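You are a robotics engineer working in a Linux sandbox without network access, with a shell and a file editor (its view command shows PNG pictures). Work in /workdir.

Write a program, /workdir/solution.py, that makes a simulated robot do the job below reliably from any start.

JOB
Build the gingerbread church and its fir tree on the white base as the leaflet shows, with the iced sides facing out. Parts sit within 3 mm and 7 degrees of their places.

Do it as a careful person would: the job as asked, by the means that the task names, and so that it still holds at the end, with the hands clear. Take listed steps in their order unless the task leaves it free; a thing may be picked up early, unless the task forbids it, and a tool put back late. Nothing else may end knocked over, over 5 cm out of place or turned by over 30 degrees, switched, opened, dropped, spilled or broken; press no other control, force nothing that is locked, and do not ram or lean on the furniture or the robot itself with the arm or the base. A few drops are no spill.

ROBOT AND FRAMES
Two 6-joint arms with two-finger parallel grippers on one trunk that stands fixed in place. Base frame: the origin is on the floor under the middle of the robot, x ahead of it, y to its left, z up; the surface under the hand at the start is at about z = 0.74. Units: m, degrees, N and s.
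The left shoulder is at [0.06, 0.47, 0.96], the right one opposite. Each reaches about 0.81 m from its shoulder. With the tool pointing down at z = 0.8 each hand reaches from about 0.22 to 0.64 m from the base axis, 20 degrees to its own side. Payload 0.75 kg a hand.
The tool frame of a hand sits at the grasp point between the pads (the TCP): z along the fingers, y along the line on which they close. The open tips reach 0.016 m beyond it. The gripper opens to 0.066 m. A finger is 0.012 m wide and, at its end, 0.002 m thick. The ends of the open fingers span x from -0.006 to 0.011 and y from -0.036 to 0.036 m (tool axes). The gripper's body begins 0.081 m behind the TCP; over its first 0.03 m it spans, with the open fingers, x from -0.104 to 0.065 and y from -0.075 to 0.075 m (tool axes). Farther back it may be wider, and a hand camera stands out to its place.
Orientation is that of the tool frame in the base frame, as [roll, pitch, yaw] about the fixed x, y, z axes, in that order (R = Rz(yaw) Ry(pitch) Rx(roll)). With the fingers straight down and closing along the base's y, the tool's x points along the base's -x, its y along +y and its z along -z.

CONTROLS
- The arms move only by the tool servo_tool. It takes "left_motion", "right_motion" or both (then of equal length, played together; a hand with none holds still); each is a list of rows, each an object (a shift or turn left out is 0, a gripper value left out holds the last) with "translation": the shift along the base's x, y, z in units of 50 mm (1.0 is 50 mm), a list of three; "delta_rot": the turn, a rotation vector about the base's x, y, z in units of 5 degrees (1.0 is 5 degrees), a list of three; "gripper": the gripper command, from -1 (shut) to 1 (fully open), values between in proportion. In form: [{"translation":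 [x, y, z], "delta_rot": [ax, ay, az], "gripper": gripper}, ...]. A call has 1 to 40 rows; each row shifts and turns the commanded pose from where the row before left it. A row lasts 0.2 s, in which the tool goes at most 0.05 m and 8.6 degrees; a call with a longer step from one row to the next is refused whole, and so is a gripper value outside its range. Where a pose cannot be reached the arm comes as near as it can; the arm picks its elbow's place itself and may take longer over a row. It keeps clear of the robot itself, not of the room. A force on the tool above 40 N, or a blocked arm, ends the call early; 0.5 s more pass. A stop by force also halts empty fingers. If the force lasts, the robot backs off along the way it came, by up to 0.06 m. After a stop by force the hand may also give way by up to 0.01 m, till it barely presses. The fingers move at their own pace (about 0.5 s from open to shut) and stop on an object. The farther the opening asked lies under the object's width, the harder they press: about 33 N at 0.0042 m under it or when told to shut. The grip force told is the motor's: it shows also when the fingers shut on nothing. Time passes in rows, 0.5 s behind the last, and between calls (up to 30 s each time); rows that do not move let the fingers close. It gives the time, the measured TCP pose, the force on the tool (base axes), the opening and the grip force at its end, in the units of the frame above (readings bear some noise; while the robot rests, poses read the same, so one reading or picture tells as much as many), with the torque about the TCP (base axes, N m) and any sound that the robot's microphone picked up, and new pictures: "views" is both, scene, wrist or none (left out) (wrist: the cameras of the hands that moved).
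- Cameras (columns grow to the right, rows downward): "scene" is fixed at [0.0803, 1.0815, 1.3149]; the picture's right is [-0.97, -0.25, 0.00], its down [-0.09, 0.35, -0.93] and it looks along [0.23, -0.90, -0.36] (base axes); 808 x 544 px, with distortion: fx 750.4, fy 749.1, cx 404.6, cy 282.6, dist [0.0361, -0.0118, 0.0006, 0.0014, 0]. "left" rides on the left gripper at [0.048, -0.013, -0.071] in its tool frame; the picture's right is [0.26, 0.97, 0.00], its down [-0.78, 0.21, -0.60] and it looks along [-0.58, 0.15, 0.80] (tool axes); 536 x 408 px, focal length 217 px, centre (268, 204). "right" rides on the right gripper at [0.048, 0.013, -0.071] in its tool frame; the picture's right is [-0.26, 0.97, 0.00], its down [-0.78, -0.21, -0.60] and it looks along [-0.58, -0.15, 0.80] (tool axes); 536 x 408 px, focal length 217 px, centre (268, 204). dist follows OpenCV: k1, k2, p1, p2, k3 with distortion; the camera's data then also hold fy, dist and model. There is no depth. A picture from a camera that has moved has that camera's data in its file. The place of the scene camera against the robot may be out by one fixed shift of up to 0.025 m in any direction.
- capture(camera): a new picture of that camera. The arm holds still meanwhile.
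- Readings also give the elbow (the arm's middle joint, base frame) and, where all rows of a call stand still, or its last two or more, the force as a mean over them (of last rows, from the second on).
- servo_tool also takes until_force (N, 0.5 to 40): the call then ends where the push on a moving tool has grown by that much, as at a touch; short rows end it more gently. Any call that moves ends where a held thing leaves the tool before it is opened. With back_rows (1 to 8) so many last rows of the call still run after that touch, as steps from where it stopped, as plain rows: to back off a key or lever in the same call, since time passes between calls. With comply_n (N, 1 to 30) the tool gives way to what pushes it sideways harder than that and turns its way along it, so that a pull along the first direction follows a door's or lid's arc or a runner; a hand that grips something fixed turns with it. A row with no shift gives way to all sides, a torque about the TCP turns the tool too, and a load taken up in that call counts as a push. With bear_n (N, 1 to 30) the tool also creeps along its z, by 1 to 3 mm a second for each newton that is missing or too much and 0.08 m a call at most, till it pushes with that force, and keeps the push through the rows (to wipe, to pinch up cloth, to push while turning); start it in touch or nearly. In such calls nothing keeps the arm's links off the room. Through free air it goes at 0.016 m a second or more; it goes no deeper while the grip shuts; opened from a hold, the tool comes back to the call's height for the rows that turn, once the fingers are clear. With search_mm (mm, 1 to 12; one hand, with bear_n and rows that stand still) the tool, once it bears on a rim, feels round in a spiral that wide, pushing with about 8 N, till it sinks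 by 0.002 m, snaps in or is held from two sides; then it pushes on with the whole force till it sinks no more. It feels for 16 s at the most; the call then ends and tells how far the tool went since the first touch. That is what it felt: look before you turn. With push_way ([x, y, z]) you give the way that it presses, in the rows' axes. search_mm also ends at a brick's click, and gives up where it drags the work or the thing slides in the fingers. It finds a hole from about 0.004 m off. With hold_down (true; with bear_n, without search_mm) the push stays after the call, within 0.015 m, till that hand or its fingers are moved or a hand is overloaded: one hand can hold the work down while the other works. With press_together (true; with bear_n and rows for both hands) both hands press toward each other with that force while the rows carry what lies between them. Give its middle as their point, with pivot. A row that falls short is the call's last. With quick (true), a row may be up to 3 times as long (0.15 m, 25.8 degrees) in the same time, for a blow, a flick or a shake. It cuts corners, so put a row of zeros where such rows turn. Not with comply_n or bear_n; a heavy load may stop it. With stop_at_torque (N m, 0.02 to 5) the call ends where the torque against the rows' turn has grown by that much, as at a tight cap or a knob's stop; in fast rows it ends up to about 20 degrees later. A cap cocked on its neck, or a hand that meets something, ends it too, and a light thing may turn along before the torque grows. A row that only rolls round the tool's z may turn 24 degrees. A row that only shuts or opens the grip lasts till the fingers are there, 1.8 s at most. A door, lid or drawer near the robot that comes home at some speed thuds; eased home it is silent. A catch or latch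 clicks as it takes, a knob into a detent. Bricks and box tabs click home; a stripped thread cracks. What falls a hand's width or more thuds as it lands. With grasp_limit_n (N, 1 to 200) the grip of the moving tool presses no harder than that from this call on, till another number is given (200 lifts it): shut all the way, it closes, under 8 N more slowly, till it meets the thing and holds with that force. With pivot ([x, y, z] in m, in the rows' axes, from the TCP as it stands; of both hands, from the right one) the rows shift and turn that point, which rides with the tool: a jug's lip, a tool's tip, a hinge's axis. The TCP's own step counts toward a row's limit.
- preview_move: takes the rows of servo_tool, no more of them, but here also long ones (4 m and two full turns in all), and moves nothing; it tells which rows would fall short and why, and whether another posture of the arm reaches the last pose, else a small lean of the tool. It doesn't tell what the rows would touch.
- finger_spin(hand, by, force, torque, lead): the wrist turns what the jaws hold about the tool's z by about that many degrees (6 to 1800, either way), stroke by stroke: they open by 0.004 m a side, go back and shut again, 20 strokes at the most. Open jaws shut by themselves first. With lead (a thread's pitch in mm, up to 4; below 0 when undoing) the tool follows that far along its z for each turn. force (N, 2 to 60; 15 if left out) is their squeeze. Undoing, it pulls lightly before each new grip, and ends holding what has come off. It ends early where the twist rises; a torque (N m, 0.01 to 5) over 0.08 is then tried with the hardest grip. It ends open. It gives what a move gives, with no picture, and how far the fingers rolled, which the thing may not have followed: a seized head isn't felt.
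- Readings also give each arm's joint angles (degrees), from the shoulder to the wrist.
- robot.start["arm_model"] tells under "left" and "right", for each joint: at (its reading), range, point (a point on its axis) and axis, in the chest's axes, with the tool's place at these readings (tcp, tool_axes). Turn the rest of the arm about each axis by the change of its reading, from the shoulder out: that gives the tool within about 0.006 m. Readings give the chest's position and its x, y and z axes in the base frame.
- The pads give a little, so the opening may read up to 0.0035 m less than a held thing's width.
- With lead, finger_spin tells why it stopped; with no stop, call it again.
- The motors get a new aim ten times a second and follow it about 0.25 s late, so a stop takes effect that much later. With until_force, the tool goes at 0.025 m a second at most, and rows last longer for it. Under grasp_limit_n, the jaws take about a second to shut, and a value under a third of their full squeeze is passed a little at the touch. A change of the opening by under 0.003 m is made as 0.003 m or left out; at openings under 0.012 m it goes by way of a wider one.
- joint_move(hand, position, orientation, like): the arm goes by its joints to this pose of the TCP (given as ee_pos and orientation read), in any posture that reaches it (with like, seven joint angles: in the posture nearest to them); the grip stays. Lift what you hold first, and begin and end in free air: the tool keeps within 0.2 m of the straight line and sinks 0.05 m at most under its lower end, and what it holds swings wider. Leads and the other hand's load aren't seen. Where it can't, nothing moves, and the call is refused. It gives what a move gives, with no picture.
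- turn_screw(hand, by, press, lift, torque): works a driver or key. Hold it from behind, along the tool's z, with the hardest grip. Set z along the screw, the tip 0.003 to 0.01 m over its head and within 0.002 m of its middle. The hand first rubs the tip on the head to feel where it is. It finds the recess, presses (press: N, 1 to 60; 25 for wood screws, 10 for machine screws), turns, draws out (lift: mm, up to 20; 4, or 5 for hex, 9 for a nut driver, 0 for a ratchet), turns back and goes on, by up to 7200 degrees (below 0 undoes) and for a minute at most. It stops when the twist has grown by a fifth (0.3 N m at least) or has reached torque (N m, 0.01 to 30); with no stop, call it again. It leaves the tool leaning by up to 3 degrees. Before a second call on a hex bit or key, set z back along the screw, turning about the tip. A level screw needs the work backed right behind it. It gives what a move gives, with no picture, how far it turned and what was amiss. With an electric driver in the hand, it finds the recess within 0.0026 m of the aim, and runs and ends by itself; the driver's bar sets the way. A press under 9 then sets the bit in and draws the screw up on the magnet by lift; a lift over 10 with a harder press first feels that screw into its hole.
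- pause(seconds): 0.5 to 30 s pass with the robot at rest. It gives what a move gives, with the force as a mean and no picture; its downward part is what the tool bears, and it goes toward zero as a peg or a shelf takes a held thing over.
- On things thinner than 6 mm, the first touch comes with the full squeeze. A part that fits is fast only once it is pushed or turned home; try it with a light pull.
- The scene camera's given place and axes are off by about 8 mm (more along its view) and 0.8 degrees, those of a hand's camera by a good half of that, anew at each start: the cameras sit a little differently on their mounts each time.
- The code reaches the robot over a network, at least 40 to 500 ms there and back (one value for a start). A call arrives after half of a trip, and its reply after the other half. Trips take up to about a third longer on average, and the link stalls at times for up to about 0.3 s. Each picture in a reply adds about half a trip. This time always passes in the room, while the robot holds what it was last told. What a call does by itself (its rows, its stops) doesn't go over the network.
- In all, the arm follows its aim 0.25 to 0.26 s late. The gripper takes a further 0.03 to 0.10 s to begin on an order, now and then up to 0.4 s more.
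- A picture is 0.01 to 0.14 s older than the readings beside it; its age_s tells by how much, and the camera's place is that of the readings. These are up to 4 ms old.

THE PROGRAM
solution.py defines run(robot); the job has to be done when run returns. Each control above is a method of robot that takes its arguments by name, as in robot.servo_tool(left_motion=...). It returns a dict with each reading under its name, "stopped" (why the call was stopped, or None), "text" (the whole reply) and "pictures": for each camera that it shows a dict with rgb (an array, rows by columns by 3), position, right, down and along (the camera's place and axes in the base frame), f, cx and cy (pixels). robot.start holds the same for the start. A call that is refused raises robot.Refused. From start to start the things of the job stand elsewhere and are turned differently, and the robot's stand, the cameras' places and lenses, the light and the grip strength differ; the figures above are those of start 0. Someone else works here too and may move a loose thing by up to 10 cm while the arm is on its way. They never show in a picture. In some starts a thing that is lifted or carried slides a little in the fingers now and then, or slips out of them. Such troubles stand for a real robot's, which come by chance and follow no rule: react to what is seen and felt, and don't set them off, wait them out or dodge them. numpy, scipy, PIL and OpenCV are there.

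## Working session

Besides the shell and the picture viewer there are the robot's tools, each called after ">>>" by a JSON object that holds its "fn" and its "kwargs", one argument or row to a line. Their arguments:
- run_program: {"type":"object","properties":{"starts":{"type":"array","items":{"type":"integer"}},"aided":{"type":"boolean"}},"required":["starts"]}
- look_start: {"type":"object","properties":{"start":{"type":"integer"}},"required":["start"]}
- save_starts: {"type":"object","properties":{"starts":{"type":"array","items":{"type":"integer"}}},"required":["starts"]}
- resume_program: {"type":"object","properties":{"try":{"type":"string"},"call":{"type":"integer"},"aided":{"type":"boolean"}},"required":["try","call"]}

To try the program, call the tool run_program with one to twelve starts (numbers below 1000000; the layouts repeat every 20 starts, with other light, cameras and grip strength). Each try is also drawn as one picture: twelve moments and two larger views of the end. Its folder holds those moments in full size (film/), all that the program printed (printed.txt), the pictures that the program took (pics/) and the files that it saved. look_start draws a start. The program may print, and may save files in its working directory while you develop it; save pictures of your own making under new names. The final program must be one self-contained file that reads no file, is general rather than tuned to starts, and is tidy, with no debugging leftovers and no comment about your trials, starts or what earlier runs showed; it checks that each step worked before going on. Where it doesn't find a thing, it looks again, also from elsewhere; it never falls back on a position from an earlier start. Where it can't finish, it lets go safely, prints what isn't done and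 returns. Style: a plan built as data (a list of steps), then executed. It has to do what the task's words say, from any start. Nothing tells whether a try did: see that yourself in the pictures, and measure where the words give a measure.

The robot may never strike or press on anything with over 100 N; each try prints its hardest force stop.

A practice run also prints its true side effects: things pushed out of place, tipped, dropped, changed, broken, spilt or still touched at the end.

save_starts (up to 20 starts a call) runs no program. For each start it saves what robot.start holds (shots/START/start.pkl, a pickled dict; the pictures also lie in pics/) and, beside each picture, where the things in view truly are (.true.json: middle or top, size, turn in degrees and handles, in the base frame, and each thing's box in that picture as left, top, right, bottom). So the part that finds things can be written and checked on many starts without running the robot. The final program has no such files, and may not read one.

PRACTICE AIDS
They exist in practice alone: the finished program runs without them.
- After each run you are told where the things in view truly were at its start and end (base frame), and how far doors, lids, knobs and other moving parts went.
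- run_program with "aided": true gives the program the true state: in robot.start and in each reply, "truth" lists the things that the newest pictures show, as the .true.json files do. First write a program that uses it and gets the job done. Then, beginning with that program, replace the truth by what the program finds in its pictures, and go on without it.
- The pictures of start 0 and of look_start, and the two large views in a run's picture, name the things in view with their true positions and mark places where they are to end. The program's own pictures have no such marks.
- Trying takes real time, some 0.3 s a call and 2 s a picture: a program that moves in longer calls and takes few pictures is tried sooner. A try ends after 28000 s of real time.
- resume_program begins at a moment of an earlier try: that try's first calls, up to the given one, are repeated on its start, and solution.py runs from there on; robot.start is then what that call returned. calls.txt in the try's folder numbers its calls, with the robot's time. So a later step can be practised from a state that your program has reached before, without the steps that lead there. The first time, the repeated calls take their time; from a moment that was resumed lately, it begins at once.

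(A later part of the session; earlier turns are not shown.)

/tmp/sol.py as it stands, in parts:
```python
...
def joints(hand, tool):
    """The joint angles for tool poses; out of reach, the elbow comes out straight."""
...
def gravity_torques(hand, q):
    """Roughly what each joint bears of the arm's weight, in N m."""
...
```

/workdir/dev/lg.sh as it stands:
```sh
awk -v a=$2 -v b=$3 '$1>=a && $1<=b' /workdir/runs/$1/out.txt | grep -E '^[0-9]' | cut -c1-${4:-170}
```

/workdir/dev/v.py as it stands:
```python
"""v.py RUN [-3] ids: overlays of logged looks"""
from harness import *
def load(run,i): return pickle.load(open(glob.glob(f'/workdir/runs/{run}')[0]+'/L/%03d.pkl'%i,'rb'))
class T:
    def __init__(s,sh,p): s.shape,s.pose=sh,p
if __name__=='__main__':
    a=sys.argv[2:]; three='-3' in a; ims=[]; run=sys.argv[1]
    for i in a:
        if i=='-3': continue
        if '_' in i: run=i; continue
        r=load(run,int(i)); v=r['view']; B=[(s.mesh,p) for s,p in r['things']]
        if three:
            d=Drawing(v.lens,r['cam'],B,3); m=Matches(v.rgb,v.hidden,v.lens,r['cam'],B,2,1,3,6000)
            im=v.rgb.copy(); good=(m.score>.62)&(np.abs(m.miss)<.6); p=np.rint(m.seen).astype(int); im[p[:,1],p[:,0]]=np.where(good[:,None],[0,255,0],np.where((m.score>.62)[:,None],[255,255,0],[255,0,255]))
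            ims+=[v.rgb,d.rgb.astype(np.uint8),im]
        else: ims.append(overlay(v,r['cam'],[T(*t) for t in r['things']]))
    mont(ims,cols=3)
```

```bash
cd /workdir && bash dev/lg.sh 021_start33 218 275 175; cat dev/ev.py
```

```text
218 #64 r t422/837 long wall 621 0.77 5739 1.00 | 0.83 0.77 0.77 0.69
218 PLACED long wall [-0.80 -0.47 -1.02 | -0.08 1.06 -0.30] 1.12 1.10
218 STEP 4 narrow tower wall
218 transfer 8.3 narrow tower wall left [ 10.   0. 116.] t0 -> right [-10.   0. 116.] t80 at [282.  -2. 918.]
219 #65 l t429/851 narrow tower wall 296 0.78 1801 1.00 | 0.66 0.49 0.78 TAKEN [-0.20 -0.12 0.02 | 0.22 0.16 -0.04] 0.78
220 #66 l t432/861 narrow tower wall 528 0.71 3597 1.00 | 0.60 0.56 0.71 TAKEN [-0.03 0.14 0.22 | 0.16 -0.04 -0.06] 0.72
220 grasp [1.70 0.37 -0.02 | 0.07 0.11 0.13]
223 shut 3.10 6.80 20.70
224 #67 l t439/874 narrow tower wall 423 0.63 3012 0.98 | 0.64 0.63 0.68 0.68
225 #68 l t447/888 narrow tower wall 403 0.75 3202 0.99 | 0.89 0.75 0.77
226 #69 r t454/903 narrow tower wall 432 0.76 3110 1.00 | 0.04 0.01 0.80 0.76 0.50
227 #70 r t459/911 narrow tower wall 562 0.72 6078 1.00 | 0.90 0.57 0.72 TAKEN [0.96 -0.13 -0.45 | 0.24 -3.08 -0.28] 0.53
227 grasp [-0.32 -1.23 0.01 | -2.38 1.47 -1.48]
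229 shut 3.10 6.80 19.10
231 shut 3.56 6.80 21.00
235 transfer 4.3 narrow tower wall right [-12.   0. 115.] t80
236 #71 r t476/939 narrow tower wall 331 0.67 6930 1.00 | 0.06 0.02 -0.01 0.67 0.89 0.73 0.88
239 #72 l t485/955 narrow tower wall 182 0.59 4045 1.00 | 0.85 0.03 0.01 0.51 TAKEN [15.19 0.02 21.39 | 0.21 2.15 1.11] 0.59 TAKEN [-0.09 -0.05 19.18 | -0.27 2.75 1.65]
240 #73 r t488/961 narrow tower wall 467 0.00 4683 0.58 | 0.01 -0.03 -0.07 0.00 0.51 0.61 0.40
240 above [13.84 2.97 16.67 | 1.96 2.43 -0.24]
241 hover [-1.3 -2.1 -2.4] [0.8 1.7 0.7]
242 hover [ 0.3 -1.6  0. ] [-2.5 -6.4  3.4]
243 peck 0 [ 0. -0.] [0.34 -1.61 8.39 | -0.35 -0.27 -0.28] 8.50 [-3.9 -6.   2.9] 20.80
244 peck 0 [ 0. -0.] [0.78 0.27 8.58 | 0.03 -0.49 0.07] 4.89 [-1.6 -4.8  5.2] 20.80
245 peck 0 [ 0. -0.] [1.02 0.58 8.63 | -0.07 -0.65 0.17] 3.39 [-3.5 -6.6  6.3] 21.20
246 hover [-0.5  1.   0.2] [ 4.   8.7 -7.9]
247 peck 1 [-0.1 -0.1] [0.74 0.03 8.53 | -0.31 -0.53 0.20] 5.13 [-4.2 -7.4  5.8] 21.10
248 #74 l t499/982 narrow tower wall 192 0.40 4323 0.99 | 0.85 0.40 0.47
248 seen [-0.71 -1.16 5.98 | -0.78 -0.57 1.03]
249 hover [-0.7 -1.1 -1.3] [ 0.1  0.5 -6.6]
250 peck 2 [0.1 0.2] [1.69 -0.17 6.06 | -0.02 -0.48 -0.16] 2.48 [-4.5 -7.1  5.2] 21.50
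251 peck 2 [0.1 0.2] [2.36 0.08 6.28 | -0.13 -0.81 -0.26] -0.93 [-4.5 -7.1  8.5] 21.20
252 #75 l t505/995 narrow tower wall 231 0.51 4165 1.00 | 0.86 0.51 0.54
252 seen [2.49 0.12 5.77 | -0.05 -0.72 0.40]
253 hover [ 1.7 -0.1  2.2] [ 2.1  4.6 -6.8]
254 hover [-0.8 -1.9 -0.8] [2.2 1.3 2.1]
255 hover [-1.1 -2.2 -1.4] [ 1.2  4.6 -3.5]
256 hover [-1.4 -2.4 -1.6] [ 2.8  5.2 -6.2]
257 peck 3 [0.1 0.1] [0.50 -0.39 5.53 | -0.15 -0.10 -0.31] 2.29 [-4.6 -6.5  6.1] 21.10
258 #76 l t512/1011 narrow tower wall 196 0.53 4216 1.00 | 0.87 0.53 0.47
258 seen [0.84 -0.78 5.53 | -0.02 -0.11 -0.03]
259 hover [-0.1 -1.1 -0.9] [ 1.   1.3 -7.1]
260 peck 4 [0.  0.3] [0.44 0.31 5.45 | -0.22 -0.19 0.28] 2.04 [-1.6 -2.7  6.3] 20.80
261 #77 r t517/1023 narrow tower wall 441 0.01 5179 0.62 | 0.03 -0.02 -0.06 0.01 0.57 0.55 0.43
262 #78 l t520/1031 narrow tower wall 241 0.53 4252 0.99 | 0.86 0.53 0.55
262 seen [0.65 1.14 5.50 | 0.20 -0.23 0.74]
263 hover [ 0.2  1.1 -0. ] [ 3.3  5.4 -7.1]
264 peck 5 [ 0.3 -0.5] [0.18 -0.94 5.57 | -0.38 -0.23 0.03] 2.00 [-4.  -7.6  7.9] 20.90
265 #79 l t525/1041 narrow tower wall 190 0.50 4244 1.00 | 0.86 0.50 0.45
265 seen [-0.14 -1.05 5.34 | -0.27 -0.04 -0.21]
266 hover [-1.1 -1.7 -1.9] [ 2.6  9.2 -8.7]
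267 hover [-1.  -2.  -2.1] [-0.1  0.3 -6.8]
268 hover [-0.8 -1.9 -1.9] [ 3.2  7.  -5.6]
269 hover [-0.6 -1.8 -1.6] [ 2.5  6.4 -6.6]
270 peck 6 [ 0.4 -0.6] [0.80 -1.35 5.29 | -0.31 0.01 -0.01] 1.84 [-4.4 -7.5  7. ] 21.20
271 #80 l t532/1055 narrow tower wall 196 0.49 4198 1.00 | 0.85 0.49 0.50
271 seen [0.86 -1.32 5.27 | -0.36 0.04 0.04]
272 hover [-1.  -1.1 -0.7] [ 4.3  7.7 -7.3]
273 peck 7 [ 0.3 -0.5] [0.37 -0.53 5.28 | -0.37 0.04 0.14] 1.78 [-3.  -7.7  7.6] 21.10
274 #81 l t536/1066 narrow tower wall 216 0.52 4225 1.00 | 0.85 0.52 0.51
274 seen [0.93 -0.56 5.34 | -0.47 -0.18 0.65]
275 hover [-0.3 -1.4 -1.4] [ 2.   1.5 -5.8]
"""ev.py RUN name [first last]: estimate minus truth, against the base, per look"""
from v import *
def centre(sh):
    t=sh.mesh.tails; c=(t.min(0)+t.max(0))/2
    if sh.stand: c[1]=0
    return c
def errs(run,i,name):
    r=load(run,i); s=int(glob.glob(f'/workdir/runs/{run}')[0].split('start')[-1]); o=OFF[s%20]; Bt=at(460+o[0],-50+o[1],750,-90)
    B=[p for sh,p in r['things'] if sh is BASE][0]; out=[]
    for t in r['truth'] or []:
        if name not in t['name']: continue
        c=apply(inv(Bt),np.array(t['centre'])*1000)
        e=min([apply(inv(B)@p,centre(sh))-c for sh,p in r['things'] if sh.name in t['name']],key=norm)
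        out.append((c,e,t.get('yaw'),t.get('tilt')))
    return r,out
if __name__=='__main__':
    run,name=sys.argv[1:3]
    for i in range(int(sys.argv[3]),int(sys.argv[4])+1):
        r,out=errs(run,i,name); print(i,r['hand'][0],*['| true %s err %s yaw %s tilt %s'%(np.round(c,1),np.round(e,1),y,t) for c,e,y,t in out])
```

```bash
cd /workdir && bash dev/lg.sh 021_start33 36 171 175 | grep -v hover | head -70
```

```text
36 #19 r t106/178 gable wall 637 0.87 5924 1.00 | 0.79
36 PLACED gable wall [-0.70 0.67 -0.34 | 0.24 1.33 -0.11] 0.77 1.36
36 STEP 1 gable wall
36 transfer 0.4 gable wall right [ 0.  0. 78.] t0
37 #20 r t115/191 gable wall 628 0.70 5335 1.00 | 0.03 0.38 0.62 0.70 0.68 0.71
38 #21 r t119/196 gable wall 746 0.72 8277 1.00 | 0.69 0.29 0.72 TAKEN [-0.51 0.25 0.34 | -0.13 -0.55 -0.13] 0.60
38 grasp [-3.81 -1.90 0.26 | 0.55 0.27 0.01]
41 shut 3.10 7.10 17.00
43 shut 3.83 7.10 18.90
44 #22 r t128/213 gable wall 587 0.41 8891 0.98 | 0.69 0.03 0.41 TAKEN [1.00 -1.34 -1.32 | -1.17 -2.96 -2.43] 0.02 0.33
45 #23 r t133/223 gable wall 588 0.81 8320 1.00 | 0.46 0.79 0.72 0.81 TAKEN [-1.60 -0.38 0.58 | -0.04 1.44 0.37] 0.73
48 #24 l t140/235 gable wall 328 0.76 6353 1.00 | 0.77 0.76 0.79
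48 above [-5.51 -4.49 18.40 | -0.95 1.24 0.19]
53 peck 0 [ 0. -0.] [-1.46 -0.12 10.51 | 0.19 0.15 -0.05] 8.50 [-6.8 -4.5  4.5] 17.80
54 peck 0 [ 0. -0.] [-1.36 -0.13 10.41 | 0.19 0.15 -0.05] 7.00 [-6.3 -4.7  6.4] 18.40
59 peck 1 [-0.1 -0.1] [-1.27 -0.23 10.53 | -0.02 0.05 0.03] 6.90 [1.  0.5 7.2] 18.20
60 #25 l t152/259 gable wall 275 0.79 5951 1.00 | 0.81 0.79 0.79 0.80
60 seen [-2.24 -1.29 10.81 | -0.39 0.63 0.31]
65 peck 2 [0.1 0.2] [-1.57 -0.95 10.70 | -0.05 0.01 -0.00] 7.31 [-0.9  0.3  6.8] 17.60
67 peck 3 [0.1 0.1] [-0.65 -0.18 10.65 | 0.07 -0.01 0.02] 7.20 [0.2 0.  7.4] 18.80
72 peck 4 [0.  0.3] [-2.66 -0.67 9.86 | -0.04 0.33 -0.07] 7.15 [1.1 0.6 6. ] 18.50
73 peck 4 [0.  0.3] [-2.17 -0.72 9.62 | -0.05 0.22 -0.08] 5.65 [ 0.1 -0.7  8.3] 18.00
74 #26 r t168/288 gable wall 574 0.72 8246 0.99 | 0.76 0.72 0.67 0.68
75 #27 l t170/295 gable wall 274 0.82 6018 1.00 | 0.83 0.70 0.82 TAKEN [0.05 -0.23 -0.12 | 0.24 0.44 0.25]
75 seen [-6.01 -0.14 10.64 | -0.29 3.07 0.09]
80 peck 5 [ 0.3 -0.5] [-1.13 -0.57 10.64 | -0.06 0.05 -0.24] 7.13 [-0.3  0.6  7.3] 18.40
85 peck 6 [ 0.4 -0.6] [-1.61 -1.21 10.35 | -0.04 0.12 0.06] 7.14 [0.1 0.6 7.4] 18.60
90 peck 7 [ 0.3 -0.5] [-1.88 -1.65 9.56 | -0.36 0.26 -0.06] 6.84 [-1.8 -0.3  7.6] 18.40
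91 #28 l t186/335 gable wall 246 0.78 6119 1.00 | 0.84 0.34 0.78 TAKEN [0.50 -0.27 -0.52 | -1.28 3.13 0.00]
92 #29 r t189/341 gable wall 578 0.65 9014 1.00 | 0.73 0.65 0.63 0.63
92 seen [-6.73 0.53 10.68 | 1.11 3.95 0.26]
97 peck 8 [0.6 0.1] [1.38 -0.64 10.03 | 0.05 -0.33 0.04] 7.16 [-3.  -1.6  5.8] 18.20
98 peck 8 [0.6 0.1] [1.35 -0.87 9.93 | -0.04 -0.23 0.05] 5.66 [-5.4 -2.4  7.4] 18.10
103 peck 9 [-0.4 -0.1] [-3.41 -1.19 9.63 | -0.26 0.33 0.05] 6.44 [-3.2  0.4  7.4] 18.60
108 peck 10 [-0.9 -0.8] [-2.30 -1.92 9.18 | -0.15 0.09 0.22] 6.12 [1.7 2.9 8.7] 18.40
109 #30 r t207/385 gable wall 577 0.54 10007 0.99 | 0.67 0.54 0.51 0.53
110 #31 l t209/391 gable wall 270 0.69 6136 1.00 | 0.84 0.41 0.69 TAKEN [-0.86 -0.21 -0.25 | 0.31 2.07 1.04] 0.71
111 #32 r t212/398 gable wall 575 0.55 10264 1.00 | 0.71 0.55 0.54 0.46
111 seen [-9.16 0.32 9.88 | 1.41 5.47 0.23]
116 peck 11 [0.4 0.3] [1.53 -0.92 9.53 | -0.01 -0.23 0.08] 6.35 [-1.7  0.7  8.7] 19.00
119 peck 12 [ 0.3 -0.3] [0.05 -1.46 9.04 | -0.15 -0.21 0.03] 6.03 [-1.1  1.8  7.8] 18.80
124 peck 13 [1.3 1.3] [-0.73 -1.19 8.25 | -0.52 0.35 -0.07] 5.54 [-3.1 -0.9  8.4] 18.80
125 #33 l t228/436 gable wall 241 0.75 5947 1.00 | 0.85 0.01 0.75 TAKEN [0.20 -0.02 -0.97 | 0.12 5.61 -0.24] 0.76 0.78
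126 #34 r t231/444 gable wall 567 0.54 10792 1.00 | 0.64 0.43 0.54 TAKEN [-0.14 0.14 1.51 | -0.44 -1.03 -0.72] 0.48
127 #35 l t233/450 gable wall 277 0.75 5906 1.00 | 0.86 0.39 0.75 TAKEN [-0.36 -0.27 -1.20 | 0.29 1.23 0.84]
128 #36 r t236/456 gable wall 565 0.47 10999 0.98 | 0.63 0.47 0.53 0.49
128 seen [-7.96 0.74 9.69 | 0.23 6.14 -0.33]
133 peck 14 [0.5 0.4] [1.55 -1.17 9.56 | 0.09 -0.30 -0.12] 6.16 [2.1 3.8 7.4] 18.70
138 peck 15 [ 0.6 -0.3] [-0.14 -1.60 8.26 | -0.29 0.02 0.07] 6.07 [-0.9  0.8  8.1] 18.80
143 peck 16 [-1.1  0.7] [-2.15 -1.98 8.00 | -0.33 0.02 0.13] 4.76 [0.4 0.9 8.6] 18.50
144 #37 r t253/498 gable wall 579 0.49 11608 0.99 | 0.61 0.49 0.49 0.27
145 #38 l t256/505 gable wall 264 0.78 5972 1.00 | 0.85 0.48 0.78 TAKEN [-0.32 -0.33 -0.29 | 0.42 0.79 -0.07] 0.77
146 #39 r t258/511 gable wall 593 0.52 11688 0.99 | 0.64 0.28 0.52 TAKEN [-1.06 -0.04 1.05 | -0.64 -0.40 -0.05] 0.26
147 #40 l t260/518 gable wall 253 0.75 5981 1.00 | 0.86 0.54 0.75 TAKEN [0.53 -0.16 -0.76 | 0.74 0.07 -0.26] 0.76
147 seen [-11.03 -0.70 9.46 | -0.95 7.16 0.07]
152 peck 17 [ 0.1 -0.6] [0.50 -3.04 9.00 | -0.30 -0.28 -0.02] 5.92 [-1.9 -0.9  8.9] 18.80
157 peck 18 [-0.   1.2] [-0.23 -2.13 7.73 | -0.48 -0.07 0.12] 5.50 [-1.8 -0.6  9.9] 18.80
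158 #41 l t274/550 gable wall 261 0.72 5833 1.00 | 0.88 0.05 0.72 TAKEN [0.06 0.35 -0.84 | 0.21 7.16 -0.70] 0.71 0.70
159 #42 r t277/558 gable wall 696 0.41 13122 0.99 | 0.61 0.23 0.41 TAKEN [0.75 0.64 0.61 | -0.32 3.07 1.59] 0.40 0.27
160 #43 l t280/565 gable wall 260 0.70 5783 1.00 | 0.90 0.52 0.70 TAKEN [-0.40 -0.19 -0.49 | 0.60 -1.14 -1.57]
161 #44 r t282/571 gable wall 697 0.41 13349 0.99 | 0.62 0.32 0.41 TAKEN [0.81 -0.12 0.93 | -0.22 2.14 0.82] 0.29
161 seen [-12.92 1.08 8.96 | 0.37 10.24 -0.65]
166 peck 19 [ 1.3 -0.4] [-0.03 -4.37 1.96 | -0.12 0.24 -0.75] 5.41 [2.  0.8 3.9] 18.80
167 peck 19 [ 1.3 -0.4] [0.16 -3.47 -2.02 | -0.26 0.17 -0.29] -2.50 [-2.9 -1.5  8.8] 18.40
168 #45 l t292/593 gable wall 245 0.79 4780 1.00 | 0.89 0.63 0.79 TAKEN [-0.78 0.55 -1.00 | 0.56 0.10 -0.35]
168 seen [-0.14 -0.45 -0.44 | -0.47 0.51 0.10]
171 #46 r t297/603 gable wall 630 0.64 5738 1.00 | 0.70 0.64 0.62 0.60
171 PLACED gable wall [-2.08 0.98 -0.62 | 0.25 1.33 -0.16] 1.32 1.36
171 STEP 2 long wall
171 transfer 0.8 long wall right [ 0.  0. 52.] t10
```

```bash
cd /workdir && bash dev/lg.sh 021_start33 48 108 175 | grep -E "hover|peck"; cd dev; python ev.py 021_start33 gable 22 46 | cut -c1-170; python ev.py 021_start33 narrow 67 80 | cut -c1-170; python v.py 021_start33 68 69 70 71 72 73 74 77 78
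```

```text
49 hover [-2.8 -2.2 -0.8] [ 0.1 -0.1  2.2]
50 hover [-3.2 -0.7 -3.6] [12.2  7.  -3.3]
51 hover [-3.  -0.9 -3. ] [ 1.6  1.1 -6. ]
52 hover [-2.5 -0.6 -1.8] [ 3.3  0.6 -5.3]
53 peck 0 [ 0. -0.] [-1.46 -0.12 10.51 | 0.19 0.15 -0.05] 8.50 [-6.8 -4.5  4.5] 17.80
54 peck 0 [ 0. -0.] [-1.36 -0.13 10.41 | 0.19 0.15 -0.05] 7.00 [-6.3 -4.7  6.4] 18.40
55 hover [-1.7 -0.1  0. ] [ 3.4  2.2 -4.2]
56 hover [-2.5 -0.9 -1.6] [11.1  7.1 -0.3]
57 hover [-3.4 -1.4 -1.3] [-8.1 -5.1  1.6]
58 hover [-3.3 -1.4 -1.3] [-7.  -4.6  1.3]
59 peck 1 [-0.1 -0.1] [-1.27 -0.23 10.53 | -0.02 0.05 0.03] 6.90 [1.  0.5 7.2] 18.20
61 hover [-2.1 -1.3 -3.1] [10.2  6.2 -4.4]
62 hover [-2.7 -1.6 -2.7] [10.2  5.8 -4.8]
63 hover [-3.1 -0.8 -1.1] [12.   8.  -3.2]
64 hover [-3.2 -2.3 -0.7] [12.5  7.5 -3.3]
65 peck 2 [0.1 0.2] [-1.57 -0.95 10.70 | -0.05 0.01 -0.00] 7.31 [-0.9  0.3  6.8] 17.60
66 hover [-1.1 -0.3  1.4] [-0.7 -0.7 -5. ]
67 peck 3 [0.1 0.1] [-0.65 -0.18 10.65 | 0.07 -0.01 0.02] 7.20 [0.2 0.  7.4] 18.80
68 hover [-1.6 -0.9 -1.7] [ 0.2  0.  -6.5]
69 hover [-1.5 -0.7 -1.2] [10.5  5.8 -2.9]
70 hover [-3.2 -1.  -2.1] [ 6.4  4.4 -3.4]
71 hover [-4.  -1.1 -2. ] [-5.5 -3.1  0.8]
72 peck 4 [0.  0.3] [-2.66 -0.67 9.86 | -0.04 0.33 -0.07] 7.15 [1.1 0.6 6. ] 18.50
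73 peck 4 [0.  0.3] [-2.17 -0.72 9.62 | -0.05 0.22 -0.08] 5.65 [ 0.1 -0.7  8.3] 18.00
76 hover [-5.3 -0.2 -1.5] [10.7  8.1 -3.4]
77 hover [-4.4 -0.1 -2. ] [ 0.7  0.8 -2.8]
78 hover [-4.2 -0.6 -2. ] [-4.5 -1.8  1.4]
79 hover [-3.9 -0.7 -2. ] [-5.7 -1.6  1.6]
80 peck 5 [ 0.3 -0.5] [-1.13 -0.57 10.64 | -0.06 0.05 -0.24] 7.13 [-0.3  0.6  7.3] 18.40
81 hover [-1.6 -0.7 -0.7] [ 1.   1.3 -5.1]
82 hover [-2.4 -1.5 -0.7] [ 5.8  3.9 -3.6]
83 hover [-2.  -1.2 -1.7] [10.5  7.2 -0.6]
84 hover [-3.3 -1.4 -1.4] [-7.8 -3.7  0.4]
85 peck 6 [ 0.4 -0.6] [-1.61 -1.21 10.35 | -0.04 0.12 0.06] 7.14 [0.1 0.6 7.4] 18.60
86 hover [-2.5 -1.  -0.8] [ 4.   2.8 -4.6]
87 hover [-2.3 -1.2 -0.7] [ 6.4  4.9 -5.1]
88 hover [-2.4 -1.3 -0.7] [3.1 3.6 3.9]
89 hover [-2.6 -1.3 -1.7] [-0.9  0.2  2.4]
90 peck 7 [ 0.3 -0.5] [-1.88 -1.65 9.56 | -0.36 0.26 -0.06] 6.84 [-1.8 -0.3  7.6] 18.40
93 hover [-5.9  0.  -2.4] [10.8  8.1 -2.4]
94 hover [-3.5 -0.1 -2.3] [ 9.7  8.2 -2.1]
95 hover [-2.4 -1.  -1.7] [-8.5 -4.1  1.1]
96 hover [-2.3 -0.6 -2.2] [4.  4.7 3.5]
97 peck 8 [0.6 0.1] [1.38 -0.64 10.03 | 0.05 -0.33 0.04] 7.16 [-3.  -1.6  5.8] 18.20
98 peck 8 [0.6 0.1] [1.35 -0.87 9.93 | -0.04 -0.23 0.05] 5.66 [-5.4 -2.4  7.4] 18.10
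99 hover [-0.4 -0.6 -2.6] [ 6.   5.1 -6.4]
100 hover [-2.6 -0.6 -1.4] [11.   7.9 -4. ]
101 hover [-4.4 -0.7 -2.5] [ 9.7  7.5 -0.9]
102 hover [-4.4 -1.  -2.4] [-6.6 -1.7  1.8]
103 peck 9 [-0.4 -0.1] [-3.41 -1.19 9.63 | -0.26 0.33 0.05] 6.44 [-3.2  0.4  7.4] 18.60
104 hover [-2.5 -0.1 -2. ] [ 3.2  4.2 -7.2]
105 hover [-3.1 -1.2 -1.6] [10.4  8.1 -3.2]
106 hover [-3.1 -1.3 -1.6] [ 2.9  3.3 -3.1]
107 hover [-3.  -1.3 -1.4] [-8.3 -2.6  0.2]
108 peck 10 [-0.9 -0.8] [-2.30 -1.92 9.18 | -0.15 0.09 0.22] 6.12 [1.7 2.9 8.7] 18.40
22 r | true [222.  65.  74.] err [-0.6  1.8  2.8] yaw -90.0 tilt 1 | true [-3.  0. 58.] err [ 0.4 -0.5 -0.1] yaw 180.0 tilt 0
23 r | true [126.  -8.  97.] err [-0.3 -0.4  0.1] yaw -2.0 tilt 6 | true [-3.  0. 58.] err [ 0.4 -0.4 -0. ] yaw 180.0 tilt 0
24 l | true [123.  -4.  77.] err [-0.4 -0.4 -0.6] yaw 0.0 tilt 2 | true [-3.  0. 58.] err [ 0.2 -0.2 -0. ] yaw 180.0 tilt 0
25 l | true [120.  -1.  69.] err [-0.1 -0.7 -0.2] yaw 0.0 tilt 2 | true [-3.  0. 58.] err [0.1 0.1 0. ] yaw 180.0 tilt 0
26 r | true [120.  -2.  68.] err [-1.3 -0.3  0.8] yaw 0.0 tilt 4 | true [-3.  0. 58.] err [ 0.3 -0.   0.1] yaw 180.0 tilt 0
27 l | true [120.  -2.  68.] err [-1.1 -1.2  0.6] yaw 0.0 tilt 4 | true [-3.  0. 58.] err [0.1 0.2 0. ] yaw 180.0 tilt 0
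28 l | true [121.  -3.  68.] err [-0.9 -0.4 -0. ] yaw 0.0 tilt 5 | true [-3.  0. 58.] err [-0.   0.2  0. ] yaw 180.0 tilt 0
29 r | true [121.  -3.  68.] err [-1.5 -0.1  0.5] yaw 0.0 tilt 5 | true [-3.  0. 58.] err [0.  0.2 0. ] yaw 180.0 tilt 0
30 r | true [121.  -4.  67.] err [-1.5 -0.1  1.1] yaw 0.0 tilt 6 | true [-2.  0. 58.] err [-1.   0.1  0.1] yaw 180.0 tilt 0
31 l | true [121.  -4.  67.] err [-1.1 -0.6  0.7] yaw 0.0 tilt 7 | true [-2.  0. 58.] err [-0.9  0.2  0. ] yaw 180.0 tilt 0
32 r | true [121.  -4.  67.] err [-1.1 -0.2  0.6] yaw 0.0 tilt 7 | true [-2.  0. 58.] err [-0.9  0.1  0.1] yaw 180.0 tilt 0
33 l | true [120.  -2.  67.] err [-0.7 -0.8  0.1] yaw 0.0 tilt 7 | true [-2.  0. 58.] err [-1.   0.2  0. ] yaw 180.0 tilt 0
34 r | true [120.  -2.  67.] err [-1.7  0.5 -1.3] yaw 0.0 tilt 7 | true [-2.  0. 58.] err [-0.9  0.2  0. ] yaw 180.0 tilt 0
35 l | true [120.  -2.  67.] err [-1.6 -0.9  0.3] yaw 0.0 tilt 7 | true [-2.  0. 58.] err [-1.   0.2  0. ] yaw 180.0 tilt 0
36 r | true [120.  -2.  67.] err [-1.5 -0.4  0.4] yaw 0.0 tilt 7 | true [-2.  0. 58.] err [-1.   0.2  0. ] yaw 180.0 tilt 0
37 r | true [121.  -5.  67.] err [-2.4  0.3  0.2] yaw 0.0 tilt 7 | true [-1.  0. 58.] err [-2.   0.2  0. ] yaw 180.0 tilt 0
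38 l | true [121.  -5.  67.] err [-2.2  0.1  0.2] yaw 0.0 tilt 8 | true [-1.  0. 58.] err [-1.8  0.1  0. ] yaw 180.0 tilt 0
39 r | true [121.  -5.  67.] err [-2.6  1.8 -0.5] yaw 0.0 tilt 8 | true [-1.  0. 58.] err [-1.9  0.1  0.1] yaw 180.0 tilt 0
40 l | true [121.  -5.  67.] err [-2.2  0.5  0. ] yaw 0.0 tilt 8 | true [-1.  0. 58.] err [-1.9  0.1  0. ] yaw 180.0 tilt 0
41 l | true [121.  -3.  67.] err [-1.1  0.2 -0.6] yaw 0.0 tilt 8 | true [-1.  0. 58.] err [-2.   0.2  0. ] yaw 180.0 tilt 0
42 r | true [121.  -3.  66.] err [-2.8 -1.   0.2] yaw 0.0 tilt 8 | true [-1.  0. 58.] err [-2.   0.2 -0. ] yaw 180.0 tilt 0
43 l | true [121.  -3.  66.] err [-2.1  0.1  0.6] yaw 0.0 tilt 8 | true [-1.  0. 58.] err [-2.   0.2 -0. ] yaw 180.0 tilt 0
44 r | true [121.  -3.  66.] err [-2.7 -0.7  0.1] yaw 0.0 tilt 8 | true [-1.  0. 58.] err [-2.   0.2 -0.1] yaw 180.0 tilt 0
45 l | true [120.  -1.  58.] err [-1.   1.3 -0.4] yaw 0.0 tilt 1 | true [-1.  0. 58.] err [-2.   0.2 -0. ] yaw 180.0 tilt 0
46 r | true [121.  -1.  58.] err [-2.8  0.1 -0.6] yaw 0.0 tilt 0 | true [-1.  0. 58.] err [-2.   0.1 -0.1] yaw 180.0 tilt 0
67 l | true [-390.   70.   91.] err [-4.2 -2.4 -0.8] yaw -90.0 tilt 0 | true [-305.   70.   63.] err [-3.2 -1.5  0.5] yaw -90.0 tilt 0
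68 l | true [-140. -228.  210.] err [-0.6 -0.8  0. ] yaw 37.0 tilt 43 | true [-305.   70.   63.] err [-3.1 -1.4  0.5] yaw -90.0 tilt 0
69 r | true [-140. -228.  209.] err [ 0.5 -1.7  0. ] yaw 37.0 tilt 43 | true [-305.   70.   63.] err [-3.  -1.3  0.4] yaw -90.0 tilt 0
70 r | true [-140. -228.  208.] err [-0.2 -0.3 -0.8] yaw 37.0 tilt 43 | true [-305.   70.   63.] err [-2.9 -1.1  0.4] yaw -90.0 tilt 0
71 r | true [-60.  -2. 111.] err [18.5  2.1 -0.9] yaw 3.0 tilt 3 | true [-305.   70.   63.] err [-2.9 -1.1  0.4] yaw -90.0 tilt 0
72 l | true [-47.  -1.  91.] err [18.1 17.4 -4.8] yaw 3.0 tilt 3 | true [-305.   70.   63.] err [-2.8 -1.   0.4] yaw -90.0 tilt 0
73 r | true [-47.  -2.  90.] err [19.2 18.5 -3.9] yaw 3.0 tilt 3 | true [-305.   70.   63.] err [-2.8 -1.   0.4] yaw -90.0 tilt 0
74 l | true [-47. -18.  81.] err [20.3 16.6 -5.5] yaw 3.0 tilt 1 | true [-305.   70.   63.] err [-2.7 -0.9  0.4] yaw -90.0 tilt 0
75 l | true [-48. -15.  81.] err [20.8 16.7 -5.7] yaw 2.0 tilt 0 | true [-305.   70.   63.] err [-2.6 -0.8  0.4] yaw -90.0 tilt 0
76 l | true [-47. -17.  81.] err [20.8 17.7 -6. ] yaw 1.0 tilt 0 | true [-305.   70.   63.] err [-2.6 -0.7  0.3] yaw -90.0 tilt 0
77 r | true [-49. -17.  81.] err [21.7 17.9 -5.3] yaw 1.0 tilt 0 | true [-305.   70.   63.] err [-2.6 -0.7  0.3] yaw -90.0 tilt 0
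78 l | true [-49. -17.  81.] err [21.1 17.4 -6. ] yaw 1.0 tilt 0 | true [-305.   70.   63.] err [-2.5 -0.7  0.3] yaw -90.0 tilt 0
79 l | true [-48. -18.  81.] err [21.7 17.8 -6.2] yaw 1.0 tilt 1 | true [-305.   70.   63.] err [-2.5 -0.8  0.3] yaw -90.0 tilt 0
80 l | true [-47. -16.  81.] err [20.9 16.9 -6.2] yaw 1.0 tilt 1 | true [-305.   70.   63.] err [-2.5 -0.9  0.3] yaw -90.0 tilt 0
```

View /tmp/m.png

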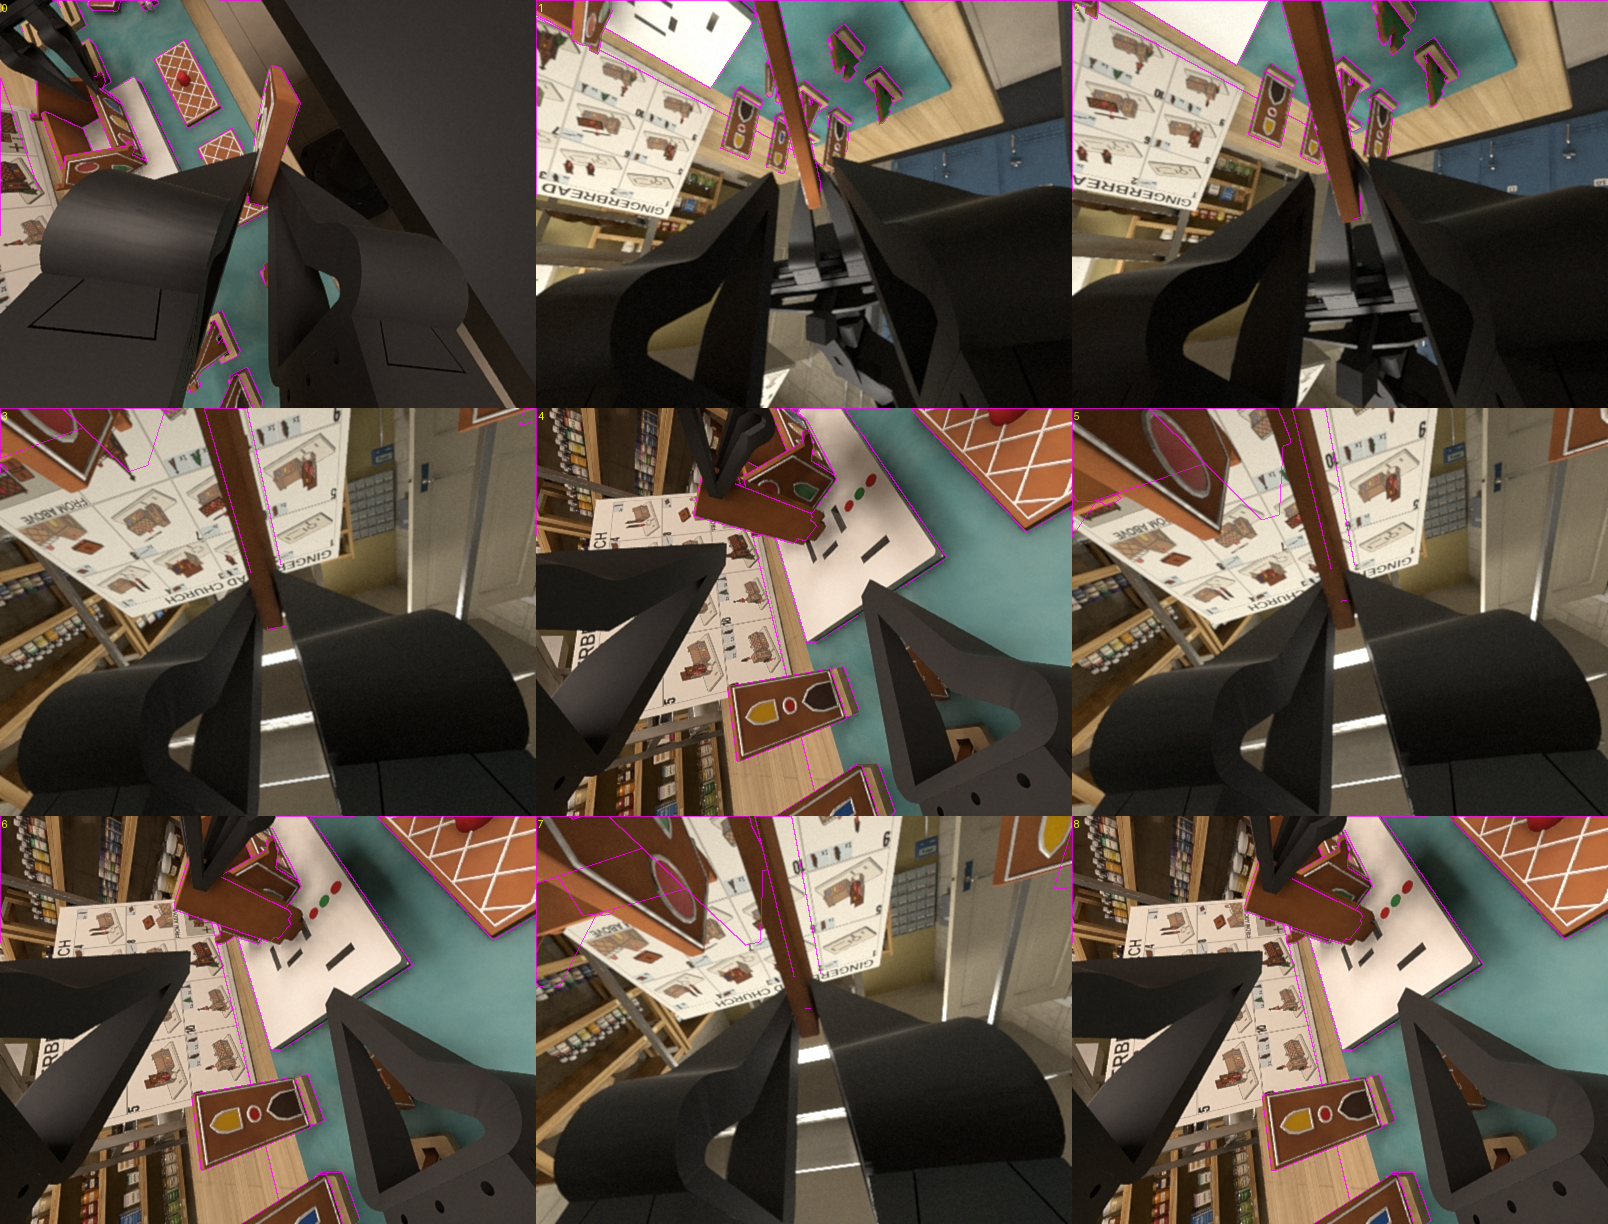

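```bash
cd /workdir/dev && cat > t50.py <<'EOF'
"""t50.py RUN: joint errors per look"""
from v import *
import re
def table(run):
    d='/workdir/runs/'+run; arms=pickle.load(open(sorted(glob.glob(d+'/state*.pkl'))[-1],'rb'))[0]; C={a.hand:a.camera.local for a in arms}; out={h:[] for h in SIDE}
    for l in open(d+'/out.txt'):
        m=re.match(r'\d+ #(\d+) .*?\| (.*)',l)
        if not m: continue
        v=[float(x) for x in m[2].split('TAKEN')[0].split()][:3]; ok=v[0]>.55 or (len(v)>1 and v[1]>.5) or (len(v)>2 and v[1]<.4 and v[2]>.5)
        if not ok: continue
        r=load(run,int(m[1])); h=r['hand']; e=joints(h,r['cam']@inv(C[h]))-r['q']
        if out[h] and np.abs(out[h][-1][1]-r['q']).max()<6*DEG: continue
        out[h].append((int(m[1]),r['q'],e,gravity_torques(h,r['q'])))
    return out,arms
if __name__=='__main__':
    out,arms=table(sys.argv[1]); np.set_printoptions(precision=1,suppress=True,linewidth=200)
    for a in arms:
        print(a.hand,a.local/DEG)
        for i,q,e,t in out[a.hand]: print(i,np.round(q/DEG),e/DEG,np.round(t[1:],2)*10)
EOF
python t50.py 021_start33; python - <<'EOF'
from v import *
for i in (71,73): r=load('021_start33',i); print(np.round(r['q']/DEG), np.round(gravity_torques('right',r['q']),2))
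EOF
```

```text
left [-0.9 -0.1  1.1  3.  -2.8  2.2  0.  -0.  -0.4 -0.1 -0.3 -0. ]
0 [-56.  34.  52.   0.  95. -55.] [ 0.  -0.3  0.5 -0.3 -0.3  0.6] [79.5 35.8 -0.  -0.1  0. ]
8 [-58.  40.  55.   1.  83. -58.] [ 0.9  0.  -0.3  2.4 -3.3  6. ] [83.6 36.1 -0.2  0.2  0. ]
9 [-42.  45.  42.  -8.  80. -79.] [ 0.2  0.7 -0.9  2.3 -3.3  4.9] [88.5 37.5  0.9  1.6 -0. ]
11 [-38.   8. 107.  -2.  62. -17.] [ 0.2  0.3 -0.3  3.  -3.5  3.7] [53.  33.3  0.2  0.4 -0. ]
16 [ -33.   31.  102. -105.   37.   22.] [-0.8  0.8 -0.7  2.1 -1.9  3.3] [72.  31.   2.9 -3.8 -0. ]
24 [ -46.   42.   84. -114.   25.    2.] [-0.8  0.6 -0.6  2.  -1.9  3.5] [84.  34.7  2.1 -3.7  0. ]
51 [-73.  58.  57.  75.  57.  62.] [-0.9  0.4 -0.9  3.  -2.5  2.3] [92.7 35.6 -5.  -1.5 -0. ]
60 [-78.  52.  53.  55.  65.  79.] [-0.9 -0.  -0.3  3.  -2.7  2.2] [91.1 36.5 -4.9 -0.   0. ]
65 [-19.  50.  39.  -2.  94.  68.] [-1.1  0.1 -0.7  3.1 -2.4  2.3] [89.2 35.6  0.3 -0.4  0. ]
66 [-19.  50.  47.  -3.  86.  68.] [-1.   0.1 -0.8  3.1 -2.5  2.4] [89.  35.5  0.3 -0.3 -0. ]
68 [-39.  10. 101. -50.  64. -66.] [-0.9  0.1 -0.4  2.9 -2.6  2.9] [57.4 35.1  4.4 -0.3  0. ]
72 [ -31.   29.  105. -104.   39.   23.] [-0.9  0.3 -0.6  2.6 -2.1  2.7] [70.2 30.3  3.  -3.9  0. ]
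214 [-94.  18. 102.  83.  59. -44.] [-1.2  0.1 -0.8  2.5 -2.6  2.6] [63.9 34.  -5.1 -2.5  0. ]
right [-3.1  1.   0.2  5.4  1.9 -1.3  0.  -0.  -1.  -3.  -2.6 -0. ]
1 [13.  1. 92.  0. 88. 13.] [-0.1 -0.3 -0.4  0.9  1.   0.7] [48.9 35.8 -0.  -0.1 -0. ]
4 [ 21.  -7. 124. -16.  58. -19.] [-2.2  2.9 -4.2  6.8  2.7 -0.4] [37.  32.8  1.4  0.5 -0. ]
5 [ 1. 16. 93.  7. 64.  8.] [-1.8  2.6 -3.7  7.1  2.   0.8] [63.  34.7 -0.7  0.7  0. ]
6 [26. 24. 80.  3. 65. 34.] [-2.7  2.1 -4.3  6.7  2.   0.5] [71.8 36.1 -0.3  1.3 -0. ]
7 [ 42.   7. 106.  -6.  60.  14.] [-3.   2.5 -4.7  6.9  2.7 -0.3] [53.3 33.9  0.5  0.8 -0. ]
12 [-6. 42. 65. 13. 75. 78.] [-2.2  2.6 -5.3  6.5  2.5 -0.4] [83.1 34.1 -1.4 -0.4 -0. ]
13 [-5. 42. 73. 14. 69. 77.] [-2.2  2.6 -5.2  6.4  2.6 -0.5] [81.4 32.3 -1.4 -0.5 -0. ]
15 [  46.   38.   72.  -21.   56. -126.] [-3.1  1.7 -3.9  5.9  2.7 -2.4] [82.3 35.7  1.9  1.5  0. ]
20 [ 19.  44.  58.  -6.  77. 108.] [-2.5  2.8 -6.   6.4  2.7 -1.5] [85.7 35.2  0.7  0.  -0. ]
21 [ 18.  45.  65.  -7.  71. 108.] [-2.5  2.7 -5.8  6.3  2.8 -1.4] [84.6 33.8  0.7 -0.1  0. ]
23 [31. 40. 64. -6. 79. 33.] [-2.7  2.3 -4.9  6.8  3.2 -1.7] [82.4 34.3  0.7 -0.5  0. ]
26 [31. 39. 72. -7. 67. 32.] [-2.8  2.1 -4.7  7.   3.3 -2. ] [80.9 33.7  0.7  0.2 -0. ]
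30 [ 33.  35.  80. -12.  58.  36.] [-2.8  1.8 -4.3  7.2  3.1 -2.4] [77.9 33.4  1.1  0.8  0. ]
37 [ 36.  31.  91. -24.  44.  47.] [-2.7  1.4 -3.6  7.8  2.5 -3. ] [73.6 32.7  1.6  1.3 -0. ]
42 [ 37.  29.  97. -33.  35.  56.] [-2.7  1.1 -3.   8.2  1.9 -3.6] [71.1 31.9  1.8  1.5 -0. ]
46 [ 41.  21. 109. -54.  29.  79.] [-2.8  1.  -2.4  8.3  0.8 -3.8] [63.7 30.7  2.   0.5  0. ]
47 [  8.  25.  98. -21.  58. -73.] [-2.5  1.6 -3.5  5.8  3.  -1.4] [66.5 29.9  1.7 -0.4 -0. ]
48 [  7.  29. 101. -19.  51. -75.] [-2.4  1.6 -3.5  5.8  2.9 -1.3] [67.4 27.8  1.3 -0.3  0. ]
50 [ 32.  46.  52.  -0.  74. 145.] [-2.6  1.6 -3.9  5.6  1.6 -1.2] [88.  36.6  0.   0.9  0. ]
52 [ 31.  52.  53.   3.  71. 119.] [-2.7  1.5 -4.2  6.   2.  -1.2] [90.  35.4 -0.3  0.5 -0. ]
56 [ 19.  27.  95.  -5.  59. 108.] [-2.7  1.4 -3.7  6.3  2.1 -1.6] [68.5 30.7  0.5 -0.   0. ]
59 [ 39.  36.  68.  -7.  77. 104.] [-2.8  1.4 -3.7  6.   1.9 -1.5] [79.9 34.6  0.7 -0.2 -0. ]
61 [ 39.  39.  74.  -6.  67. 103.] [-2.8  1.2 -3.5  6.3  2.  -1.7] [80.3 33.1  0.6  0.   0. ]
62 [27. 32. 96. 37. 45. 87.] [-3.1  0.9 -2.9  6.1  2.  -1.4] [72.  29.7 -2.3  0.1  0. ]
69 [ 82.  21.  78. -42.  57.  36.] [-3.4 -1.1  0.1  7.8  0.4 -2.9] [71.1 38.5  3.8  1.8 -0. ]
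70 [ 79.  27.  73. -45.  54.  37.] [-3.3 -1.1  0.3  7.8  0.2 -2.9] [76.7 38.8  3.8  1.8 -0. ]
[  63.   43.   86. -109.   58.  132.] [ 0.    8.19  3.19  0.42 -0.46 -0.  ]
[  62.   44.   89. -113.   59.  138.] [ 0.    8.07  3.01  0.39 -0.5  -0.  ]
```

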